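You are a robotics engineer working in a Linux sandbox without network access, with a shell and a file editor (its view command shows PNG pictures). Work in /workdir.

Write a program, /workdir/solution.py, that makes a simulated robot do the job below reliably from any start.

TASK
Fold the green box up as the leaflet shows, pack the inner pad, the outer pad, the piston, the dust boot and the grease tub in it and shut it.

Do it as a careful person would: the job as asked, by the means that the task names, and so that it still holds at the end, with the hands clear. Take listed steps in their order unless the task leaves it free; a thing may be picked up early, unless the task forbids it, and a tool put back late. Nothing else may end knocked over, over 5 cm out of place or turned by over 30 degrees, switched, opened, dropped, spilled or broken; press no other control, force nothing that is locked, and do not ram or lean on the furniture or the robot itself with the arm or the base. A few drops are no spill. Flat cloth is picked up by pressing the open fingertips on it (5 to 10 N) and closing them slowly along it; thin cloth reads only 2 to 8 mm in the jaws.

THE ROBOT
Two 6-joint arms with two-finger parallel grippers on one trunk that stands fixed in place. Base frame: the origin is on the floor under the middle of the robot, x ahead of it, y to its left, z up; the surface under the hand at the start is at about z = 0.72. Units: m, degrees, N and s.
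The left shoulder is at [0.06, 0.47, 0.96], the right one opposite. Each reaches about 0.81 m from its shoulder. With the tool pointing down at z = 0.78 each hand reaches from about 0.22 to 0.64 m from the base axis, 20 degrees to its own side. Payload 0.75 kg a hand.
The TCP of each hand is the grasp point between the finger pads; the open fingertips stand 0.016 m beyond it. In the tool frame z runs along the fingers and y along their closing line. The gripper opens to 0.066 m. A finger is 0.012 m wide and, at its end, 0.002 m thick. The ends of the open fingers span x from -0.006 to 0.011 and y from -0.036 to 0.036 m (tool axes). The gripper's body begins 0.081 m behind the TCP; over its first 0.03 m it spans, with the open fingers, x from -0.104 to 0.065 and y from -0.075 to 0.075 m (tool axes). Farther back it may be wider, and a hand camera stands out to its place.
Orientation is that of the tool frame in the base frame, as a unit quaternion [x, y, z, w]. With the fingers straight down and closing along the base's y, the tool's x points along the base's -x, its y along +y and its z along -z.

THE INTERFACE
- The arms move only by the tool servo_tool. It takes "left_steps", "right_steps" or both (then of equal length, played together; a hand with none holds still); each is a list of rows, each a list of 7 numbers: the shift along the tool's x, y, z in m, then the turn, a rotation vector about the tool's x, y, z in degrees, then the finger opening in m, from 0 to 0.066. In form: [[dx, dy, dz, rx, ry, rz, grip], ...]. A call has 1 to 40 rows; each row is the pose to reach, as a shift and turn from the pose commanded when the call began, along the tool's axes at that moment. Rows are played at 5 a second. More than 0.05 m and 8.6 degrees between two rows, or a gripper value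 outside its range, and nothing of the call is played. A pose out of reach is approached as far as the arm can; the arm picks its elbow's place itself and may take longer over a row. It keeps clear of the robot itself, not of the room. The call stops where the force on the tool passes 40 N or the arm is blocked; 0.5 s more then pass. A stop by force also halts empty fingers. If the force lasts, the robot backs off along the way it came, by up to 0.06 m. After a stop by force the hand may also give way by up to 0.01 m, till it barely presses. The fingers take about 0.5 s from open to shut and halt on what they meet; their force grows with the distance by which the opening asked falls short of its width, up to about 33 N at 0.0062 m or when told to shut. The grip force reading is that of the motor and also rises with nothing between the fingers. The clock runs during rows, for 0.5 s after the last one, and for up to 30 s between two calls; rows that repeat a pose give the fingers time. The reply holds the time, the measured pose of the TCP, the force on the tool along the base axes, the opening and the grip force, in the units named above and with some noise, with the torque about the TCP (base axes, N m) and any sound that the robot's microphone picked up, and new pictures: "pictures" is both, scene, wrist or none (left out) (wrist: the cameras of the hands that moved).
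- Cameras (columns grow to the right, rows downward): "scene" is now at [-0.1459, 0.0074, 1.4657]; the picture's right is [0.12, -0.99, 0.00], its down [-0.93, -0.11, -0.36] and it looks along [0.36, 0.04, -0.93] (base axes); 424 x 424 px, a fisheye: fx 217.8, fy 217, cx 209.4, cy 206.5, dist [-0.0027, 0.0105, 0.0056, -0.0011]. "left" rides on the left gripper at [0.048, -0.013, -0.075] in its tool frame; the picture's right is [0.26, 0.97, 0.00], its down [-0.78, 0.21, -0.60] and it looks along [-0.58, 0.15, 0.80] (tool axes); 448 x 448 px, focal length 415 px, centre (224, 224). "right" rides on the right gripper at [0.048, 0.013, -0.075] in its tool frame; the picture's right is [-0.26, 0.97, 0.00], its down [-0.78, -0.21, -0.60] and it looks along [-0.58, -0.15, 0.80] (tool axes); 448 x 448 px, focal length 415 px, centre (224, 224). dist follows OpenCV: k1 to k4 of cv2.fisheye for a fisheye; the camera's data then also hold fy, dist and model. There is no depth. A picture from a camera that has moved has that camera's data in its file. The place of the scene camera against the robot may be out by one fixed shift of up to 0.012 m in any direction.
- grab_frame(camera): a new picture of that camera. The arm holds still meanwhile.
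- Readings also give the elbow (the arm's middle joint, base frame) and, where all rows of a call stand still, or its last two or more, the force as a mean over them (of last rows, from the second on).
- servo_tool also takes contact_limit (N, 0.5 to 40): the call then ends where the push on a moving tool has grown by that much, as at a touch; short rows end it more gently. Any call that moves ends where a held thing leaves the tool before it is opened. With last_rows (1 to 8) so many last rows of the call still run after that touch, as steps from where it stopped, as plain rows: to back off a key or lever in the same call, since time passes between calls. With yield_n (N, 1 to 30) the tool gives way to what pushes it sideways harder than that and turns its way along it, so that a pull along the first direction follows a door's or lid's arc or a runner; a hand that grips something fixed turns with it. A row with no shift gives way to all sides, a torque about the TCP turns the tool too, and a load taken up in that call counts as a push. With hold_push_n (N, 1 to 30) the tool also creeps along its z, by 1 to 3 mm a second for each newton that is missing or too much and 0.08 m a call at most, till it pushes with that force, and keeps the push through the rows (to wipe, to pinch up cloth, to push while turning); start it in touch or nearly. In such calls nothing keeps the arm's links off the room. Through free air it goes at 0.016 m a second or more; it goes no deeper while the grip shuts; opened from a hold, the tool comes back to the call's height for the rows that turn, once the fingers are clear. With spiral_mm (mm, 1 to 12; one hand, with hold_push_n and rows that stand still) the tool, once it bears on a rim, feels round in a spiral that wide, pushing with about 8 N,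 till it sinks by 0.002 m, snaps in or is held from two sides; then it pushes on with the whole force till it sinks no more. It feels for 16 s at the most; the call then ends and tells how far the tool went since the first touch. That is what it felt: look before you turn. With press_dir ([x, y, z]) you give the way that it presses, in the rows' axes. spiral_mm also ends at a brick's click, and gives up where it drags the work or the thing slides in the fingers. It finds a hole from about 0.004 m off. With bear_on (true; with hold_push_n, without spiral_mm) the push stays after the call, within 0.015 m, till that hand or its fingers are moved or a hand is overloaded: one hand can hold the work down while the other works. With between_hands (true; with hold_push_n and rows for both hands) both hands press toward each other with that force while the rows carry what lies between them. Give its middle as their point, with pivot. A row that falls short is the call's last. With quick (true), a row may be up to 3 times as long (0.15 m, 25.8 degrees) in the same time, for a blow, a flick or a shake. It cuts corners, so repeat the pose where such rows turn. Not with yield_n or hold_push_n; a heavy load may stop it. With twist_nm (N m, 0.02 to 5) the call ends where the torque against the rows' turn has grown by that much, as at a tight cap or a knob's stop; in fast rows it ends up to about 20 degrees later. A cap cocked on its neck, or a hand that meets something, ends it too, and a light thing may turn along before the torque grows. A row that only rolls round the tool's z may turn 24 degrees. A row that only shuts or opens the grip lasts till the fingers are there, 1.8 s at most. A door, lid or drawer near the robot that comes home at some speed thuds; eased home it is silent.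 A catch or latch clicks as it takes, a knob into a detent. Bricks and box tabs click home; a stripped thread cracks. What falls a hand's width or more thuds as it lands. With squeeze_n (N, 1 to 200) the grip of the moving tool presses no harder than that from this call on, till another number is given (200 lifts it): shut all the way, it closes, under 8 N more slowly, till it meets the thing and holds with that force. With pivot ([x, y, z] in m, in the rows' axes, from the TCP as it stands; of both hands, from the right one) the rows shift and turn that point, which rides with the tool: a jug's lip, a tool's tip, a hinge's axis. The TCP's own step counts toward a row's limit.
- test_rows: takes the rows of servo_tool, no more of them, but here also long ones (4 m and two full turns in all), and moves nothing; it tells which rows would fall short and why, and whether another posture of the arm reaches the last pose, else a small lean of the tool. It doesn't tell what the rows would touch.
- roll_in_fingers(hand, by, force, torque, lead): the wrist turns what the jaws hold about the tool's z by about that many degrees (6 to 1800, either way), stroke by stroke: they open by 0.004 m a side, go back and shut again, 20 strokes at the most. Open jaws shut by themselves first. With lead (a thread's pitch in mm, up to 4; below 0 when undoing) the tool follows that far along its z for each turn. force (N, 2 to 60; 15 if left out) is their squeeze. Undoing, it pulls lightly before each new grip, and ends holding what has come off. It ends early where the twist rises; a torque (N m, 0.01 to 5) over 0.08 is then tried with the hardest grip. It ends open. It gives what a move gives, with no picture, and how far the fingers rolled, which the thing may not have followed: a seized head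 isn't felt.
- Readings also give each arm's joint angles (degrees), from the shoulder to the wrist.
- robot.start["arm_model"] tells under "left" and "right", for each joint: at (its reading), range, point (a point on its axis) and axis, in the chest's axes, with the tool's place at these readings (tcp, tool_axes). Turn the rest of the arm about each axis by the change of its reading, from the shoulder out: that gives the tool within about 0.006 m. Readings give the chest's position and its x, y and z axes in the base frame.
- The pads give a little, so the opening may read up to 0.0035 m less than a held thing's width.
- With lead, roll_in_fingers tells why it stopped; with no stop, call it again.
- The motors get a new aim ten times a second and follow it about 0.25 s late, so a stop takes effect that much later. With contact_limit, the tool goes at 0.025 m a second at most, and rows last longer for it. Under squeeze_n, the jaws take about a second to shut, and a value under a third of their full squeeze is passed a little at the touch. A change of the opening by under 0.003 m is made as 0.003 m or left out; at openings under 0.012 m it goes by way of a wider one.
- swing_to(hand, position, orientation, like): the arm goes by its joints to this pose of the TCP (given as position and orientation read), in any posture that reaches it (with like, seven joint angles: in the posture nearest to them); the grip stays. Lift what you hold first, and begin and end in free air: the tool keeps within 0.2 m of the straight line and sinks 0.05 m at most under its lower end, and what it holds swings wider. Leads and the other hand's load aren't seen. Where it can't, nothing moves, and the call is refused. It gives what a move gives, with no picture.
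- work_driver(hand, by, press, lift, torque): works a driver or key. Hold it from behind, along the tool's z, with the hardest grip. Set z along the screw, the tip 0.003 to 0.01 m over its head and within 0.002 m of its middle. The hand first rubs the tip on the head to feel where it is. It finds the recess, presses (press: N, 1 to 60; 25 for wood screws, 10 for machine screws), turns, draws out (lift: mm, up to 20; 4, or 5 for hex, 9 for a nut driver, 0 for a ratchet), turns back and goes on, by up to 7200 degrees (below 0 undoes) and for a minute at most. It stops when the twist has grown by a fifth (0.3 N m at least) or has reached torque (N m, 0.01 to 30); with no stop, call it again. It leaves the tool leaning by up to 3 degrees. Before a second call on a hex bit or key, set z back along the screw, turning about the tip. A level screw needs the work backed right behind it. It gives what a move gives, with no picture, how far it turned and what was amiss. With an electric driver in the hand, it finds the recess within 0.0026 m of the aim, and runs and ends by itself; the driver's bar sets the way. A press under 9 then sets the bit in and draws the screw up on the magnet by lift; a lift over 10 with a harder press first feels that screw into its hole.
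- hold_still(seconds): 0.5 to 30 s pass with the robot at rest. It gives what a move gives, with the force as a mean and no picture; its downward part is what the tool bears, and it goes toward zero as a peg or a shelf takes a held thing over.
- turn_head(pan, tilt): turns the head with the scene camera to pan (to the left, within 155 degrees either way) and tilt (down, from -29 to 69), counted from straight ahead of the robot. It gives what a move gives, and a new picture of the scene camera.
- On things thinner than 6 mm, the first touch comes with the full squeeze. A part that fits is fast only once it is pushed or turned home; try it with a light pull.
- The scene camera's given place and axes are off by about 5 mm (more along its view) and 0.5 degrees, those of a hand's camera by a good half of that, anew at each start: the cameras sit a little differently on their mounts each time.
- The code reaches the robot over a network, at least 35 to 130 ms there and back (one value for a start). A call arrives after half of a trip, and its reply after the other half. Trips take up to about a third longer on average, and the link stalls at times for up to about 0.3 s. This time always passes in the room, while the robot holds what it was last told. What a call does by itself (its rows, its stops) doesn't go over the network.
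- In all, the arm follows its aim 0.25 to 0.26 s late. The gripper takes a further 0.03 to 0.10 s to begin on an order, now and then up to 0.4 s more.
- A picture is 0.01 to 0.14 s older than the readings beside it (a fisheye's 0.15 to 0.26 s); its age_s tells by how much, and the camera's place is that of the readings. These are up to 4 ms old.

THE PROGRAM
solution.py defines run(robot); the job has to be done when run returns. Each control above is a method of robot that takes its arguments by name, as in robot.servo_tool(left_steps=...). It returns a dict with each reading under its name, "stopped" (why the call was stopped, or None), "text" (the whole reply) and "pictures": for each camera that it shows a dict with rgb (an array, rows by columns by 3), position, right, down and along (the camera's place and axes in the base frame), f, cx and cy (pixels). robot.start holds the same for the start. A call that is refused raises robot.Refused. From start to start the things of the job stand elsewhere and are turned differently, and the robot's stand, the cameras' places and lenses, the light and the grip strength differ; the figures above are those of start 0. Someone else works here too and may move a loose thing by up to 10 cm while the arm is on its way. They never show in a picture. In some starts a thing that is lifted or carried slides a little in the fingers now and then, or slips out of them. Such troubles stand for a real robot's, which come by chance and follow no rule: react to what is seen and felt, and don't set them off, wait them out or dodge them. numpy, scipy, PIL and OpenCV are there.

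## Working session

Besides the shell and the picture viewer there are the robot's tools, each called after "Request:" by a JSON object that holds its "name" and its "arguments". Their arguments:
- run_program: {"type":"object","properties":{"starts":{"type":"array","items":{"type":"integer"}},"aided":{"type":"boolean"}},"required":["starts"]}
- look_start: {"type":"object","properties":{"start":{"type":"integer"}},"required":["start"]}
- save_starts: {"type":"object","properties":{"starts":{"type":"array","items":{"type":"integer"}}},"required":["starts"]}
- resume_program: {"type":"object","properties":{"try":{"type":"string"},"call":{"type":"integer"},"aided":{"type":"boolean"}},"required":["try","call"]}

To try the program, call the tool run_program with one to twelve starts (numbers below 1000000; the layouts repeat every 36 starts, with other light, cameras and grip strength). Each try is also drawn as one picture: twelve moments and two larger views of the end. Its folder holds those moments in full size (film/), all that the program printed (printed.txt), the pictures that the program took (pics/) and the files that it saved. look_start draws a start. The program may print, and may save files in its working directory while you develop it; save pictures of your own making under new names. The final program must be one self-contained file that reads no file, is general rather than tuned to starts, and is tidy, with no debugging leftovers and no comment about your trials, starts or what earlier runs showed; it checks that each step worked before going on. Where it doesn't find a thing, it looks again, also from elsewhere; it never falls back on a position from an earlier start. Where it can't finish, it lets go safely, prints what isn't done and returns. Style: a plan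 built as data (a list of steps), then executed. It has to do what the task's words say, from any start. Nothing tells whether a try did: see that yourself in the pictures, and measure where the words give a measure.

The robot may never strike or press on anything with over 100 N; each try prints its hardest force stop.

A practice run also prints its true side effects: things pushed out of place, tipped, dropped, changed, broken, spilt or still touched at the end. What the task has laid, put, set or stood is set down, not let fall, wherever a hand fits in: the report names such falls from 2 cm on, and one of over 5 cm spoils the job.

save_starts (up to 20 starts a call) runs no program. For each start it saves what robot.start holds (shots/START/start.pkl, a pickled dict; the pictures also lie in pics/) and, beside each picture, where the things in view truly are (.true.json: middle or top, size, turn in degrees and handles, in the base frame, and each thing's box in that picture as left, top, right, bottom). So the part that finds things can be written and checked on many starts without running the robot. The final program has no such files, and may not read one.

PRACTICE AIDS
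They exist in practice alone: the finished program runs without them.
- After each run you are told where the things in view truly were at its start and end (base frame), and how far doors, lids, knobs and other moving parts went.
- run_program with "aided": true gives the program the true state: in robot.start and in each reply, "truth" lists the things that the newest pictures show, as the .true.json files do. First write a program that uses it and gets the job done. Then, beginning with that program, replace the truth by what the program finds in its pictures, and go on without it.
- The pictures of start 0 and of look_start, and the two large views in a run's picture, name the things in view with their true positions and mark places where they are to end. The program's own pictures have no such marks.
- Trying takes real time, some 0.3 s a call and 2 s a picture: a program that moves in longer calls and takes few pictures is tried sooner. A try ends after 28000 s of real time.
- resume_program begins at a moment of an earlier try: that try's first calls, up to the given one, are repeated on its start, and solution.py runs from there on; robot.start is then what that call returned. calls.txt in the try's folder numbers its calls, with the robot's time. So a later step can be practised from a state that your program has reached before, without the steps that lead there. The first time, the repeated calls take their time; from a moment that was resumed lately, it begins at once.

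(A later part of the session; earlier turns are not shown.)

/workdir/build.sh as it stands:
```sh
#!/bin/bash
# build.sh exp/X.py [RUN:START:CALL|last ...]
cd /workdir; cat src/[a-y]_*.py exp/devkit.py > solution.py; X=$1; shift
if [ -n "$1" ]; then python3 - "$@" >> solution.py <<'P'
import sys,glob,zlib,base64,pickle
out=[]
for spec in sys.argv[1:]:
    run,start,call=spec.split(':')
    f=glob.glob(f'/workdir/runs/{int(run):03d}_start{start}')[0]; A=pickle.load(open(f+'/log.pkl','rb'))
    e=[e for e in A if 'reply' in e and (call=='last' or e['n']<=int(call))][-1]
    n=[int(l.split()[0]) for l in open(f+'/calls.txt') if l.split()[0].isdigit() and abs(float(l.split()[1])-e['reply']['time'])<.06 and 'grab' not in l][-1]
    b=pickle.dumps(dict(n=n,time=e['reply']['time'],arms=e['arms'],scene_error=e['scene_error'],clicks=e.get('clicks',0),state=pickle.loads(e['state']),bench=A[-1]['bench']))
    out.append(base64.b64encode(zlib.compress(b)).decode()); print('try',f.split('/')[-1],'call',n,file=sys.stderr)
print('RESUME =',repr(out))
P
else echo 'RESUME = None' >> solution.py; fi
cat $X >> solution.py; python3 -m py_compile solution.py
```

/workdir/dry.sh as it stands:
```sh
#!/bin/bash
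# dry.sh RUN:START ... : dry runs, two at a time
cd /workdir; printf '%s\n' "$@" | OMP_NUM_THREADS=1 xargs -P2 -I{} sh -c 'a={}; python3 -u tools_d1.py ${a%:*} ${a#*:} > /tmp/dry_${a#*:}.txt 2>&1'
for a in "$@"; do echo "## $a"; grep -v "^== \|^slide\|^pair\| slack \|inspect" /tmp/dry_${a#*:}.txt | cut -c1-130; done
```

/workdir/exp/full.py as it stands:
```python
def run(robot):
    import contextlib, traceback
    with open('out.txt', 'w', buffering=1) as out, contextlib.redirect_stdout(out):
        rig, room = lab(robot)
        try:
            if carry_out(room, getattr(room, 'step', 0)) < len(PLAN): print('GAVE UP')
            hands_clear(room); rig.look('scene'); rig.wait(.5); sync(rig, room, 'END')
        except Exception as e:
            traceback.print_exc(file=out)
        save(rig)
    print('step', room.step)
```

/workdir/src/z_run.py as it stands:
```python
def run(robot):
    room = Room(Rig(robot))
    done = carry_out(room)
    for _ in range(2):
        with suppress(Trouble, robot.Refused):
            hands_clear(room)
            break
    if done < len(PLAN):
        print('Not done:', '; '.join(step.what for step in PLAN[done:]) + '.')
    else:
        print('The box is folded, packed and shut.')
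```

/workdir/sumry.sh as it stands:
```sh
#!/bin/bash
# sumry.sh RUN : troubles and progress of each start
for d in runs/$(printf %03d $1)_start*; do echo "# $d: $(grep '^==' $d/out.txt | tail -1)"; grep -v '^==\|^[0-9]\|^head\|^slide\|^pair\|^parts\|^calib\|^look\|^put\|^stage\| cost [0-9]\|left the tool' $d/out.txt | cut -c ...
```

```bash
cd /workdir && cat src/i_check.py; for s in 1 4 8 11 13 31; do echo "# $s"; sed -n '/== 25/,$p' runs/072_start$s/out.txt | grep -E "steer|lower|away|home|fit" | tail -8 | sed 's/miss.*w 0.0 g ..//' | cut -c1-130; done
```

```text
# ---------------------------------------------------------------- checking on the box

# Folds that move together, and the shapes from which they are sought.
CHAIN = {'front': FRONT, 'back': ('back', 'lid', 'flap')}
SHAPES = {'front': [(89, 79, 101)] + [(front, *rest) for front in (0, 16, 33, 51) for rest in ((0, 0), (12, 10), (28, 20), (45, 35), (53, 66))],
          'back': [(88, 93, 86), (89, 80, 90), (89, 68, 60), (89, 58, 60), (76, 72, 60)] + [(back, lid, 60) for back in (0, 10, 20, 32, 45, 58) for lid in (2, 15, 30, 45)]}
LENS = {'rgb': np.zeros((448, 448, 3)), 'f': 415., 'cx': 224., 'cy': 224.}


def hide_robot(room, view, camera):
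    """Marks what the deck, and the arms apart from the camera's own, hide in a picture."""
    rows, columns = view.light.shape
    uv = np.stack(np.meshgrid(np.arange(1.5, columns, 4), np.arange(1.5, rows, 4)), -1)
    deck = (np.minimum(*(view.onto(uv, z)[..., 0] for z in (.836, TABLE))) < .19).astype(np.float32)
    view.hidden = np.maximum(view.hidden, cv2.resize(deck, (columns, rows)))
    for hand in set(HANDS) - {camera}:
        arm = room.rig.arm[hand]
        P = apply(inv(view.pose), arm_balls(arm, arm.q, arm.width))
        for (u, v), depth, radius in zip(view.pixels(P), P[:, 2], RADII + .003):
            if depth > .03:
                cv2.circle(view.hidden, (int(u), int(v)), int(view.focal[0] * radius / depth) + 1, 1, -1)
    return view


def gap_between(A, B):
    """How far apart two poses of the box are, at the worse of its two ends."""
    ends = [(0, -.1, 0), (0, .2, 0)]
    return np.linalg.norm(apply(A, ends) - apply(B, ends), axis=1).max()


def still_in_place(room):
    """Looks by the head for the box round its known place. If it has gone elsewhere, that becomes its known place."""
    view = hide_robot(room, room.rig.look('scene'), 'scene')
    pose, match = find_box(view, room.angles, room.box, .14, 45)
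    here, there = (Fit(view, guess, room.angles, but=room.unsure, box_spread=(.01, 4.)) for guess in (room.box, pose))
    best = there if match > .2 and there.count > 1.2 * here.count else here
    print('head', round(match, 2), here.count, there.count, '%.2f' % best.share, round(gap_between(best.pose, room.box) * 1000))  # DEV
    if best.count > 30 and gap_between(best.pose, room.box) > .027:
        room.box = best.pose
        return False
    return True


def confirm(room):
    if not still_in_place(room):
        raise Trouble('the box has been moved')


def viewpoints(room, hand, target, loose, worked):
    """Poses of a hand that looks at a point of the box, each with a cost that grows with the doubt its picture would leave."""
    arm, options, prior = room.rig.arm[hand], [], prior_of(loose)
    view = View(LENS, np.eye(4))
    fingers = finger_mask(view, arm.mount, WIDE)
    for slant, bearings in ((0, [0]), (20, range(0, 360, 60)), (38, range(15, 360, 45))):
        for eye in (target + turn(EZ, bearing) @ turn(EY, slant) @ EZ * far for bearing in bearings for far in (.19, .26)):
            ways = [(arm.joints(pose), pose) for pose in camera_poses(hand, eye, target, 20)]
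            ways = [(np.abs(q - arm.goal).max() / 150 + max(0, 1 - slack(q) / 14), pose) for q, pose in ways if slack(q) > 5 and q[4] > 12]
            for cost, pose in sorted(ways, key=lambda way: way[0])[:4:3]:
                view.pose, view.hidden = pose @ arm.mount, fingers
                J = rim_slopes(hide_robot(room, view, hand), inv(view.pose) @ room.box, room.angles, loose)[3]
                spread = np.linalg.inv(J.T @ J / 4 + prior)
                x, y, _ = apply(inv(room.box), target)
                lever = np.array([(1, 0, 0, 0, 0, -y), (0, 1, 0, 0, 0, x), (0, 0, 0, 0, 0, .1)])
                doubt = 1000 * np.sqrt(np.trace(lever @ spread[:6, :6] @ lever.T))
                doubt += sum(np.degrees(np.sqrt(spread[6 + k, 6 + k])) for k, name in enumerate(loose) if name in worked)
                options.append((cost + doubt, pose))
    return options


def merit(fit):
    return (fit.close - .4).sum()


def fit_box(room, view, pose, loose):
    """The box in a picture, from about a pose, with a search for each unsure fold. Gives the fit and the unsure folds that it shows."""
    fit = Fit(view, pose, room.angles, loose, room.unsure, (24, 16, 10, 6, 3))
    for far in (.01, .022, .036):
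        if fit.share < .78:
            shifts = [frame(p=turn(EZ, bearing) @ EX * far) for bearing in range(0, 360, 45)]
            rough = max((Fit(view, shift @ pose, room.angles, (), room.unsure, (16, 10, 6, 3)) for shift in shifts), key=merit)
            fit = max(fit, Fit(view, rough.pose, room.angles, loose, room.unsure, (8, 5, 3)), key=merit)
    angles, sought = fit.angles, [name for name in FOLDS if name in room.unsure]
    for name in sought:
        if name in SHAPES:
            fits = [Fit(view, fit.pose, angles | dict(zip(CHAIN[name], shape)), loose, reaches=(16, 10, 6, 3), box_spread=(.001, .5)) for shape in SHAPES[name]]
            angles = max(fits, key=merit).angles
        else:
            angles[name] = find_angle(view, inv(fit.camera) @ fit.pose, angles, name, *((-60, 115) if name in EARS else (0, 102)))
    fit, shown = Fit(view, fit.pose, angles, loose, reaches=(8, 5, 3, 3)), set()
    counted = np.ones(len(fit.close), bool)
    for name in sought[::-1]:
        own = CARRIES[name][fit.panel] & counted
        if fit.close[own].sum() >= max(8, .5 * own.sum()):
            shown.add(name)
        else:
            counted &= ~own
    fit.count, fit.share = fit.close[counted].sum(), fit.close[counted].sum() / max(counted.sum(), 1)
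    return fit, shown


def loose_folds(room):
    """The folds that may have changed, each with its spread."""
    loose = {name: 4. for name, angle in room.angles.items() if abs(angle) > 2} | dict.fromkeys(room.unsure, 8.)
    return loose | {name: 6. for first in room.unsure for name in CHAIN.get(first, ())[1:] if name not in room.unsure}


def inspect(room, hand, worked=(), near=()):
    """Measures the box's pose, and its folds, by a hand's camera. The folds in worked have to show in the picture.
    A poor fit, or one far from the known place, counts only when a second picture bears it out."""
    room.unsure |= set(worked)
    tried, known, backed = [], [room.box], False
    for _ in range(5):
        frames, loose = panel_frames(room.angles), loose_folds(room)
        target = apply(room.box, np.mean([apply(frames[name], (*PANELS[name][3].mean(0), 0)) for name in near or worked or ('floor',)], 0))
        options = [(cost, pose) for cost, pose in viewpoints(room, hand, target, loose, worked)
                   if all(np.linalg.norm((pose @ CAMERA[hand])[:3, 3] - eye) > .08 for eye in tried)]
        view = look_from(room, hand, options)
        if view is None:
            break
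        tried.append(hide_robot(room, view, hand).pose[:3, 3])
        fit, shown = max((fit_box(room, view, pose, loose) for pose in known), key=lambda pair: pair[0].count)
        note_fit(room, fit, shown)  # DEV
        if fit.count > 50 and fit.share > .6:
            moved, room.box = gap_between(room.box, fit.pose), frame(turn(EZ, yaw_of(fit.pose)), (*fit.pose[:2, 3], TABLE))
            if shown >= set(worked) and (fit.share > .72 and moved < .03 or backed and moved < .01):
                room.unsure -= shown
                room.angles |= {name: angle for name, angle in fit.angles.items() if not any(CARRIES[other][NAMES.index(name)] for other in room.unsure)}
                return
            known, backed = [room.box], True
        elif not still_in_place(room):
            known, backed = [known[0], room.box], False
    raise Trouble('the box does not look as it should')
# 1
633 lower      tip -2 28 72.4  | lid 66.1 | 342 -9 721 y0 t0
636 steer      tip -1 -64 53.5  | flap 109.2 lid 65.6 | 342 -9 721 y0 t0
638 lower      tip -0 23 70.6  | flap 120.6 lid 68.5 | 343 -13 721 y0 t0
641 lower      tip -0 20 65.3  | bearL 90.6 flap 128.3 lid 75.3 | 343 -13 721 y0 t0
642 away       tip 2 -112 111.2  | back 88.6 bearL 89.5 flap 93.8 lid 83.3 | 343 -14 721 y0 t0
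643 home       tip -2 12 113.7  | back 87.4 bearR 90.1 flap 87.7 lid 91.9 | 345 -16 721 y0 t0
646  fit 60 0.72 moved 1 10 -0.7 err -0 15 -1.0 back 84(87)? | front 97(90) lid 96(92)
648  fit 126 0.87 moved 0 -20 0.7 err -1 -5 -0.3 back 88(87) | front 102(90) lid 96(92)
# 4
734 lower      tip 1 27 70.7  |  | 347 -11 721 y0 t0
740 steer      tip -0 -63 52.8  | flap 110.2 inner 98.2 lid 65.7 | 348 -11 721 y0 t0
742 lower      tip 1 22 70.6  | flap 117.2 lid 67.4 | 348 -14 721 y-1 t0
745 lower      tip 2 21 62.0  | back 86.7 bearL 89.4 bearR 90.2 flap 122.4 lid 82.0 | 348 -16 721 y-1 t0
746 away       tip -2 -113 110.0  | back 88.6 bearR 89.5 flap 94.0 lid 82.6 | 348 -16 721 y-1 t0
747 home       tip 1 10 115.8  | back 87.4 bearR 90.0 flap 87.1 lid 92.5 top 80.9 | 348 -16 721 y-1 t0
750  fit 57 0.64 moved 1 10 -1.2 err -3 15 -0.7 back 106(87) | inner 102(98) flap 65(87) lid 49(92)
752  fit 143 0.90 moved 1 -18 0.7 err -3 -3 0.1 back 88(87) | 
# 8
738  fit 178 0.73 moved 3 -3 -0.7 err 3 3 -0.2 back 92(91) | 
740 lower      tip -1 26 69.3  | lid 68.0 | 341 -12 721 y-1 t0
746 steer      tip 0 -63 54.1  | fearL 89.6 flap 115.2 lid 67.0 | 341 -12 721 y-1 t0
748 lower      tip 0 24 66.5  | bearL 90.7 flap 119.5 lid 71.2 | 342 -13 721 y-1 t0
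751 lower      tip 1 21 63.7  | bearL 92.0 bearR 92.3 flap 128.8 lid 75.4 | 343 -15 721 y-1 t0
752 away       tip 2 -112 111.9  | back 87.9 bearL 89.5 flap 88.5 lid 91.1 | 343 -15 721 y-1 t0
753 home       tip 0 11 113.4  | back 87.4 bearR 90.2 flap 87.6 lid 92.0 | 343 -17 721 y-1 t0
757  fit 195 0.83 moved 2 -10 -0.6 err 2 -3 -0.5 back 90(87) | 
# 11
700 lower      tip 2 21 66.3  | back 88.8 bearL 89.5 flap 112.5 front 89.5 lid 77.4 | 342 -20 721 y0 t0
703 lower      tip 2 20 61.7  | back 87.1 bearR 90.3 flap 120.4 lid 84.0 | 342 -20 721 y0 t0
704 away       tip 1 -115 108.5  | bearR 89.4 flap 88.7 lid 90.6 wingR 92.9 | 342 -22 721 y-1 t0
705 home       tip 2 11 114.6  | flap 86.8 lid 92.9 | 342 -22 721 y-1 t0
708  fit 98 0.79 moved 1 -2 0.2 err 5 8 1.0 back 88(87) | bearR 96(89) lid 86(93)
710 home_stroke tip 1 11 113.7  | wingL 91.3 | 342 -23 721 y-1 t0
712  fit 77 0.59 moved -4 8 0.0 err -0 17 0.9 back 0(87)? | sideL 95(90) wingL 96(91) flap 60(87) lid 2(93)
715  fit 202 0.87 moved 1 -5 -0.4 err 5 4 0.4 back 88(87) | lid 97(93)
# 13
729  fit 169 0.74 moved -1 -3 -0.3 err 0 5 -0.2 back 91(91) | bearR 86(90)
731 lower      tip 1 29 70.5  | lid 65.7 | 337 -17 721 y-1 t0
737 steer      tip 0 -65 53.2  | bearR 90.7 flap 106.7 inner 99.1 lid 64.8 | 337 -17 721 y0 t0
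739 lower      tip 1 23 68.3  | flap 120.4 lid 68.5 | 338 -22 721 y-1 t0
742 lower      tip 2 21 63.5  | flap 128.3 lid 75.3 | 338 -22 721 y-1 t0
743 away       tip 1 -113 107.6  | back 87.9 bearR 89.5 flap 90.7 lid 88.1 | 338 -22 721 y-1 t0
744 home       tip -1 12 114.6  | back 87.3 bearL 90.3 flap 87.9 lid 91.6 | 338 -22 721 y-1 t0
747  fit 73 0.76 moved 2 -6 0.1 err 2 4 0.2 back 86(87) | front 100(90) lid 96(92)
# 31
734  fit 108 0.95 moved 5 -1 -1.3 err 2 2 -0.1 back 92(90) | 
736 lower      tip -1 19 71.0  | lid 67.2 | 343 -1 721 y-2 t0
743 steer      tip 0 -63 54.7  | flap 110.6 | 343 -1 721 y-2 t0
745 lower      tip 1 17 68.9  | flap 113.9 lid 69.8 | 343 -2 721 y-2 t0
748 lower      tip 1 18 58.7  | back 86.6 bearL 89.4 lid 84.7 wingR 93.7 | 343 -1 721 y-2 t0
749 away       tip 1 -113 109.5  | flap 91.4 inner 99.3 lid 85.3 | 343 -2 721 y-2 t0
750 home       tip 0 8 117.4  | back 87.4 flap 86.9 lid 92.8 | 343 -2 721 y-2 t0
753  fit 91 0.93 moved -4 -6 -0.4 err -2 -2 0.1 back 87(87) | 
```

```bash
cd /workdir; ./build.sh exp/full.py
```

```text
(no output)
```

Request:
{"name": "run_program", "arguments": {"starts": [2,6,15,16,21,27,18,19,22,23,25,29], "aided": true}}

```text
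start 2: the program ran to its end; ended at 1189 s after 573 calls; force stops 0; side effects: none; picture: runs/073_start2/film.png
truly, at the start (base frame, m): green box middle [0.308, 0.183, 0.721], turned 51.0 degrees; inner pad middle [0.478, -0.069, 0.728], turned 57.0 degrees; green box inside top [0.306, 0.184, 0.723], turned 51.0 degrees; outer pad middle [0.608, 0.072, 0.728], turned 152.0 degrees; piston middle [0.592, -0.079, 0.733], turned -5.0 degrees; dust boot middle [0.515, -0.148, 0.728], turned -23.0 degrees; grease tub middle [0.533, 0.032, 0.732], turned -35.0 degrees; green box right side middle [0.388, 0.28, 0.721], turned to 0.0 degrees (shut 90.0, open 0.0); green box front wall middle [0.386, 0.119, 0.721], turned to -0.0 degrees (shut 90.0, open 0.0); green box right front ear middle [0.467, 0.214, 0.721], turned to -0.0 degrees (shut 90.0, open 0.0); green box wall top middle [0.407, 0.101, 0.721], turned to -0.0 degrees (shut 90.0, open 0.0); green box back wall middle [0.23, 0.247, 0.721], turned to -0.0 degrees (shut 90.0, open 0.0); green box inner wall middle [0.427, 0.084, 0.721], turned to -0.0 degrees (shut 90.0, open 0.0); green box right back ear middle [0.31, 0.343, 0.721], turned to 0.0 degrees (shut 90.0, open 0.0); green box left side middle [0.228, 0.086, 0.721], turned to 0.0 degrees (shut 90.0, open 0.0); green box left front ear middle [0.307, 0.021, 0.721], turned to -0.0 degrees (shut 90.0, open 0.0)
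truly, at the end (base frame, m): green box middle [0.31, 0.06, 0.721], turned 0.0 degrees; inner pad middle [0.609, -0.282, 0.728], turned -45.0 degrees; green box inside top [0.31, 0.062, 0.723], turned 0.0 degrees; outer pad middle [0.608, 0.072, 0.728], turned 152.0 degrees; piston middle [0.592, -0.079, 0.733], turned -5.0 degrees; dust boot middle [0.523, -0.2, 0.728], turned 94.0 degrees; grease tub middle [0.402, 0.509, 0.732], turned 25.0 degrees; green box lid flap middle [0.312, 0.348, 0.722], turned to 0.3 degrees (shut 90.0, open 0.0); green box lid middle [0.311, 0.256, 0.722], turned to -0.0 degrees (shut 90.0, open 0.0); green box right lid wing middle [0.426, 0.259, 0.722], turned to 0.2 degrees (shut 90.0, open 0.0); leaflet middle [0.64, 0.36, 0.853], turned -56.0 degrees
truly, parts that move: green box right side turns from 90 (shut) to 0 (open) degrees: 0 at the start, 0 to 146.2 on the way, 86.2 at the end; green box front wall turns from 90 (shut) to 0 (open) degrees: -0 at the start, -0 to 0.2 on the way, 0.1 at the end; green box right front ear turns from 90 (shut) to 0 (open) degrees: -0 at the start, -27.4 to 168.1 on the way, 84.7 at the end; green box wall top turns from 90 (shut) to 0 (open) degrees: -0 at the start, -0.1 to 0.2 on the way, 0.1 at the end; green box back wall turns from 90 (shut) to 0 (open) degrees: -0 at the start, -0 to 0.2 on the way, 0 at the end; green box inner wall turns from 90 (shut) to 0 (open) degrees: -0 at the start, -0 to 0.1 on the way, 0 at the end; green box right back ear turns from 90 (shut) to 0 (open) degrees: 0 at the start, -27.4 to 172 on the way, 87.3 at the end; green box left side turns from 90 (shut) to 0 (open) degrees: 0 at the start, 0 to 156.1 on the way, 91.5 at the end
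step 11

start 6: the simulator could not run this start; take another

start 15: the program ran to its end; ended at 1633 s after 741 calls; force stops 0; side effects: none; picture: runs/073_start15/film.png
truly, at the start (base frame, m): green box middle [0.382, 0.156, 0.721], turned -31.0 degrees; inner pad middle [0.57, -0.019, 0.728], turned -23.0 degrees; green box inside top [0.383, 0.157, 0.723], turned -31.0 degrees; outer pad middle [0.567, -0.122, 0.728], turned 74.0 degrees; piston middle [0.488, -0.103, 0.733], turned -86.0 degrees; dust boot middle [0.37, -0.134, 0.728], turned -113.0 degrees; grease tub middle [0.26, -0.033, 0.732], turned 173.0 degrees; green box back wall middle [0.433, 0.242, 0.721], turned to -0.0 degrees (shut 90.0, open 0.0); green box left side middle [0.274, 0.22, 0.721], turned to 0.0 degrees (shut 90.0, open 0.0); green box left back ear middle [0.326, 0.306, 0.721], turned to 0.0 degrees (shut 90.0, open 0.0); green box front wall middle [0.33, 0.069, 0.721], turned to -0.0 degrees (shut 90.0, open 0.0); green box right side middle [0.49, 0.091, 0.721], turned to 0.0 degrees (shut 90.0, open 0.0); green box wall top middle [0.316, 0.046, 0.721], turned to -0.0 degrees (shut 90.0, open 0.0); coolant outlet middle [0.283, -0.273, 0.749], turned -90.0 degrees; green box left front ear middle [0.221, 0.133, 0.721], turned to -0.0 degrees (shut 90.0, open 0.0); green box right back ear middle [0.541, 0.178, 0.721], turned to 0.0 degrees (shut 90.0, open 0.0)
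truly, at the end (base frame, m): green box middle [0.348, -0.019, 0.721], turned -1.0 degrees; new thermostat middle [0.368, -0.443, 0.745], turned -90.0 degrees; scrap tray middle [0.378, -0.593, 0.735], turned -90.0 degrees; rusty thermostat middle [0.498, -0.443, 0.745], turned -90.0 degrees; coolant outlet middle [0.283, -0.273, 0.749], turned -90.0 degrees
truly, parts that move: green box back wall turns from 90 (shut) to 0 (open) degrees: -0 at the start, -0.1 to 90.7 on the way, 87.3 at the end; green box left side turns from 90 (shut) to 0 (open) degrees: 0 at the start, 0 to 158.1 on the way, 91.3 at the end; green box left back ear turns from 90 (shut) to 0 (open) degrees: 0 at the start, -69.7 to 172 on the way, 90.8 at the end; green box front wall turns from 90 (shut) to 0 (open) degrees: -0 at the start, -0 to 90.6 on the way, 89.5 at the end; green box right side turns from 90 (shut) to 0 (open) degrees: 0 at the start, 0 to 159.2 on the way, 90.4 at the end; green box wall top turns from 90 (shut) to 0 (open) degrees: -0 at the start, -0.2 to 97.3 on the way, 79.5 at the end; green box left front ear turns from 90 (shut) to 0 (open) degrees: -0 at the start, -69.7 to 172 on the way, 89.6 at the end; green box right back ear turns from 90 (shut) to 0 (open) degrees: 0 at the start, -73 to 172 on the way, 90.4 at the end
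step 22

start 16: the simulator could not run this start; take another

start 21: the simulator could not run this start; take another

start 27: the simulator could not run this start; take another

start 18: the simulator could not run this start; take another

start 19: the simulator could not run this start; take another

start 22: the simulator could not run this start; take another

start 23: the simulator could not run this start; take another

start 25: the program ran to its end; ended at 1671 s after 735 calls; force stops 0; side effects: none; picture: runs/073_start25/film.png
truly, at the start (base frame, m): green box middle [0.353, 0.178, 0.721], turned -13.0 degrees; inner pad middle [0.546, -0.049, 0.728], turned -11.0 degrees; green box inside top [0.353, 0.18, 0.723], turned -13.0 degrees; outer pad middle [0.4, -0.112, 0.728], turned 25.0 degrees; piston middle [0.319, -0.196, 0.733], turned -29.0 degrees; dust boot middle [0.279, -0.114, 0.728], turned -139.0 degrees; grease tub middle [0.529, -0.159, 0.732], turned 61.0 degrees; green box front wall middle [0.33, 0.08, 0.721], turned to -0.0 degrees (shut 90.0, open 0.0); green box wall top middle [0.324, 0.053, 0.721], turned to -0.0 degrees (shut 90.0, open 0.0); green box inner wall middle [0.318, 0.027, 0.721], turned to -0.0 degrees (shut 90.0, open 0.0); green box right front ear middle [0.452, 0.05, 0.721], turned to -0.0 degrees (shut 90.0, open 0.0); green box right side middle [0.475, 0.149, 0.721], turned to 0.0 degrees (shut 90.0, open 0.0); coolant outlet middle [0.283, -0.323, 0.749], turned -90.0 degrees; green box left side middle [0.23, 0.206, 0.721], turned to 0.0 degrees (shut 90.0, open 0.0); green box back wall middle [0.375, 0.276, 0.721], turned to -0.0 degrees (shut 90.0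, open 0.0); green box right back ear middle [0.497, 0.247, 0.721], turned to 0.0 degrees (shut 90.0, open 0.0)
truly, at the end (base frame, m): green box middle [0.34, -0.028, 0.721], turned -2.0 degrees; new thermostat middle [0.368, -0.493, 0.745], turned -90.0 degrees; rusty thermostat middle [0.498, -0.493, 0.745], turned -90.0 degrees; coolant outlet middle [0.283, -0.323, 0.749], turned -90.0 degrees; scrap tray middle [0.378, -0.643, 0.735], turned -90.0 degrees
truly, parts that move: green box front wall turns from 90 (shut) to 0 (open) degrees: -0 at the start, -0 to 90.7 on the way, 89.5 at the end; green box wall top turns from 90 (shut) to 0 (open) degrees: -0 at the start, -0.1 to 98.1 on the way, 79.9 at the end; green box inner wall turns from 90 (shut) to 0 (open) degrees: -0 at the start, -0.2 to 110.6 on the way, 99.1 at the end; green box right front ear turns from 90 (shut) to 0 (open) degrees: -0 at the start, -48.5 to 172 on the way, 89.6 at the end; green box right side turns from 90 (shut) to 0 (open) degrees: 0 at the start, 0 to 152.3 on the way, 89.8 at the end; green box left side turns from 90 (shut) to 0 (open) degrees: 0 at the start, 0 to 157.3 on the way, 89.9 at the end; green box back wall turns from 90 (shut) to 0 (open) degrees: -0 at the start, -0.1 to 90.6 on the way, 87.3 at the end; green box right back ear turns from 90 (shut) to 0 (open) degrees: 0 at the start, -48.4 to 170.4 on the way, 89.4 at the end
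step 22

start 29: the program ran to its end; ended at 1616 s after 704 calls; force stops 0; side effects: none; picture: runs/073_start29/film.png
truly, at the start (base frame, m): green box middle [0.345, 0.189, 0.721], turned 8.0 degrees; inner pad middle [0.241, -0.111, 0.728], turned 83.0 degrees; green box inside top [0.344, 0.19, 0.723], turned 8.0 degrees; outer pad middle [0.591, -0.037, 0.728], turned 14.0 degrees; piston middle [0.314, -0.107, 0.733], turned -152.0 degrees; dust boot middle [0.499, -0.02, 0.728], turned 70.0 degrees; grease tub middle [0.255, -0.007, 0.732], turned -108.0 degrees; green box back wall middle [0.33, 0.288, 0.721], turned to -0.0 degrees (shut 90.0, open 0.0); green box right side middle [0.469, 0.206, 0.721], turned to 0.0 degrees (shut 90.0, open 0.0); green box front wall middle [0.359, 0.089, 0.721], turned to -0.0 degrees (shut 90.0, open 0.0); green box right back ear middle [0.455, 0.305, 0.721], turned to 0.0 degrees (shut 90.0, open 0.0); green box left side middle [0.22, 0.171, 0.721], turned to 0.0 degrees (shut 90.0, open 0.0); green box wall top middle [0.363, 0.062, 0.721], turned to -0.0 degrees (shut 90.0, open 0.0); green box right front ear middle [0.483, 0.105, 0.721], turned to -0.0 degrees (shut 90.0, open 0.0); green box lid middle [0.317, 0.383, 0.721], turned to 0.0 degrees (shut 90.0, open 0.0); green box inner wall middle [0.366, 0.035, 0.721], turned to -0.0 degrees (shut 90.0, open 0.0)
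truly, at the end (base frame, m): green box middle [0.338, -0.026, 0.721], turned -2.0 degrees; new thermostat middle [0.368, -0.443, 0.745], turned -90.0 degrees; scrap tray middle [0.378, -0.593, 0.735], turned -90.0 degrees; rusty thermostat middle [0.498, -0.443, 0.745], turned -90.0 degrees; coolant outlet middle [0.283, -0.273, 0.749], turned -90.0 degrees
truly, parts that move: green box back wall turns from 90 (shut) to 0 (open) degrees: -0 at the start, -0.2 to 90.6 on the way, 87.3 at the end; green box right side turns from 90 (shut) to 0 (open) degrees: 0 at the start, 0 to 158.6 on the way, 90 at the end; green box front wall turns from 90 (shut) to 0 (open) degrees: -0 at the start, -0 to 90.7 on the way, 89.5 at the end; green box right back ear turns from 90 (shut) to 0 (open) degrees: 0 at the start, -70.3 to 172 on the way, 89.4 at the end; green box left side turns from 90 (shut) to 0 (open) degrees: 0 at the start, 0 to 157.8 on the way, 90.9 at the end; green box wall top turns from 90 (shut) to 0 (open) degrees: -0 at the start, -0.1 to 98.5 on the way, 80 at the end; green box right front ear turns from 90 (shut) to 0 (open) degrees: -0 at the start, -70.3 to 172 on the way, 89.6 at the end; green box lid turns from 90 (shut) to 0 (open) degrees: 0 at the start, -0.3 to 91.4 on the way, 91.2 at the end
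step 22
```

```bash
cd /workdir; ls -d runs/073*; for d in runs/073_start*; do echo "$d: $(ls $d | tr '\n' ' ')"; done; free -m; df -h /workdir | tail -1; pgrep -fa python | head; ./sumry.sh 73 2>&1
```

```text
runs/073_start15
runs/073_start16
runs/073_start18
runs/073_start19
runs/073_start2
runs/073_start21
runs/073_start22
runs/073_start23
runs/073_start25
runs/073_start27
runs/073_start29
runs/073_start6
runs/073_start15: calls.txt film film.png log.pkl out.txt pics printed.txt solution.py 
runs/073_start16: out.txt pics printed.txt solution.py 
runs/073_start18: out.txt pics printed.txt solution.py 
runs/073_start19: out.txt pics printed.txt solution.py 
runs/073_start2: calls.txt film film.png log.pkl out.txt pics printed.txt solution.py 
runs/073_start21: out.txt pics printed.txt solution.py 
runs/073_start22: out.txt pics printed.txt solution.py 
runs/073_start23: out.txt pics printed.txt solution.py 
runs/073_start25: calls.txt film film.png log.pkl out.txt pics printed.txt solution.py 
runs/073_start27: out.txt pics printed.txt solution.py 
runs/073_start29: calls.txt film film.png log.pkl out.txt pics printed.txt solution.py 
runs/073_start6: out.txt pics printed.txt solution.py 
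               total        used        free      shared  buff/cache   available
Mem:            3984         338        3686          13         168        3646
Swap:              0           0           0
/dev/vda        252G  6.2G   75G   8% /
# runs/073_start15: == 21 shut the lid | call 696 t 1513
      1 clear the parts out of the way: the dust boot is not between the fingers
      1 raked to [ 0.518 -0.098] -31
# runs/073_start16: == 15 fold the lid flap up | call 579 t 1186
      1 fold the right side up: the box does not get to its place
      1 stopped: stopped in row 22 (left hand): the force on the tool passed its limit at 40 N 
# runs/073_start18: == 16 pack the inner pad | call 571 t 1170
# runs/073_start19: == 16 pack the inner pad | call 557 t 1178
# runs/073_start2: == 11 stand the right side upright | call 525 t 1061
      6 stand the right side upright: it leans out
      1 GAVE UP
# runs/073_start21: == 16 pack the inner pad | call 568 t 1169
# runs/073_start22: == 17 pack the outer pad | call 617 t 1269
      1 stopped: stopped in row 36 (right hand): the force on the tool passed its limit at 40 N 
      1 fold the front wall up and roll the inner wall over: the inner wall has sprung back
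      1 stopped: stopped in row 1 (left hand): the force on the tool passed its limit at 40 N 
# runs/073_start23: == 17 pack the outer pad | call 584 t 1241
      1 stopped: stopped in row 13 (left hand): the force on the tool passed its limit at 40 N 
# runs/073_start25: == 21 shut the lid | call 684 t 1535
      1 pack the piston: the piston is not between the fingers
# runs/073_start27: == 15 fold the lid flap up | call 558 t 1189
      1 raked to [ 0.518 -0.115] -49
# runs/073_start29: == 21 shut the lid | call 658 t 1489
# runs/073_start6: == 16 pack the inner pad | call 598 t 1218
      1 fold the right side up: the box does not get to its place
      1 stopped: stopped in row 2 (left hand): the force on the tool passed its limit at 40 N 
```

```bash
cd /workdir && ls && wc -l src/*.py && cat build.sh && free -m && nproc
```

```text
__pycache__
base0.py
build.sh
bundle.py
cal4.pkl
calfit.py
dev.py
dry.sh
ed.py
errfit.py
exp
geo.py
old
pics
rect.py
runs
shots
solution.py
src
start0
sumry.sh
tab.py
tipfit.py
tools_d1.py
top.py
v
    66 src/a_head.py
    51 src/b_kin.py
    48 src/c_model.py
   159 src/d_see.py
   151 src/e_fit.py
   113 src/e_parts.py
   104 src/f_map.py
   302 src/f_rig.py
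   177 src/g_room.py
    99 src/h_survey.py
   132 src/i_check.py
   130 src/k_shift.py
   152 src/m_crease.py
   121 src/n_ears.py
   197 src/o_front.py
   168 src/p_lid.py
   275 src/q_parts.py
    57 src/r_stage.py
    90 src/s_plan.py
    11 src/z_run.py
  2603 total
#!/bin/bash
# build.sh exp/X.py [RUN:START:CALL|last ...]
cd /workdir; cat src/[a-y]_*.py exp/devkit.py > solution.py; X=$1; shift
if [ -n "$1" ]; then python3 - "$@" >> solution.py <<'P'
import sys,glob,zlib,base64,pickle
out=[]
for spec in sys.argv[1:]:
    run,start,call=spec.split(':')
    f=glob.glob(f'/workdir/runs/{int(run):03d}_start{start}')[0]; A=pickle.load(open(f+'/log.pkl','rb'))
    e=[e for e in A if 'reply' in e and (call=='last' or e['n']<=int(call))][-1]
    n=[int(l.split()[0]) for l in open(f+'/calls.txt') if l.split()[0].isdigit() and abs(float(l.split()[1])-e['reply']['time'])<.06 and 'grab' not in l][-1]
    b=pickle.dumps(dict(n=n,time=e['reply']['time'],arms=e['arms'],scene_error=e['scene_error'],clicks=e.get('clicks',0),state=pickle.loads(e['state']),bench=A[-1]['bench']))
    out.append(base64.b64encode(zlib.compress(b)).decode()); print('try',f.split('/')[-1],'call',n,file=sys.stderr)
print('RESUME =',repr(out))
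P
else echo 'RESUME = None' >> solution.py; fi
cat $X >> solution.py; python3 -m py_compile solution.py
               total        used        free      shared  buff/cache   available
Mem:            3984         340        3683          13         170        3644
Swap:              0           0           0
2
```

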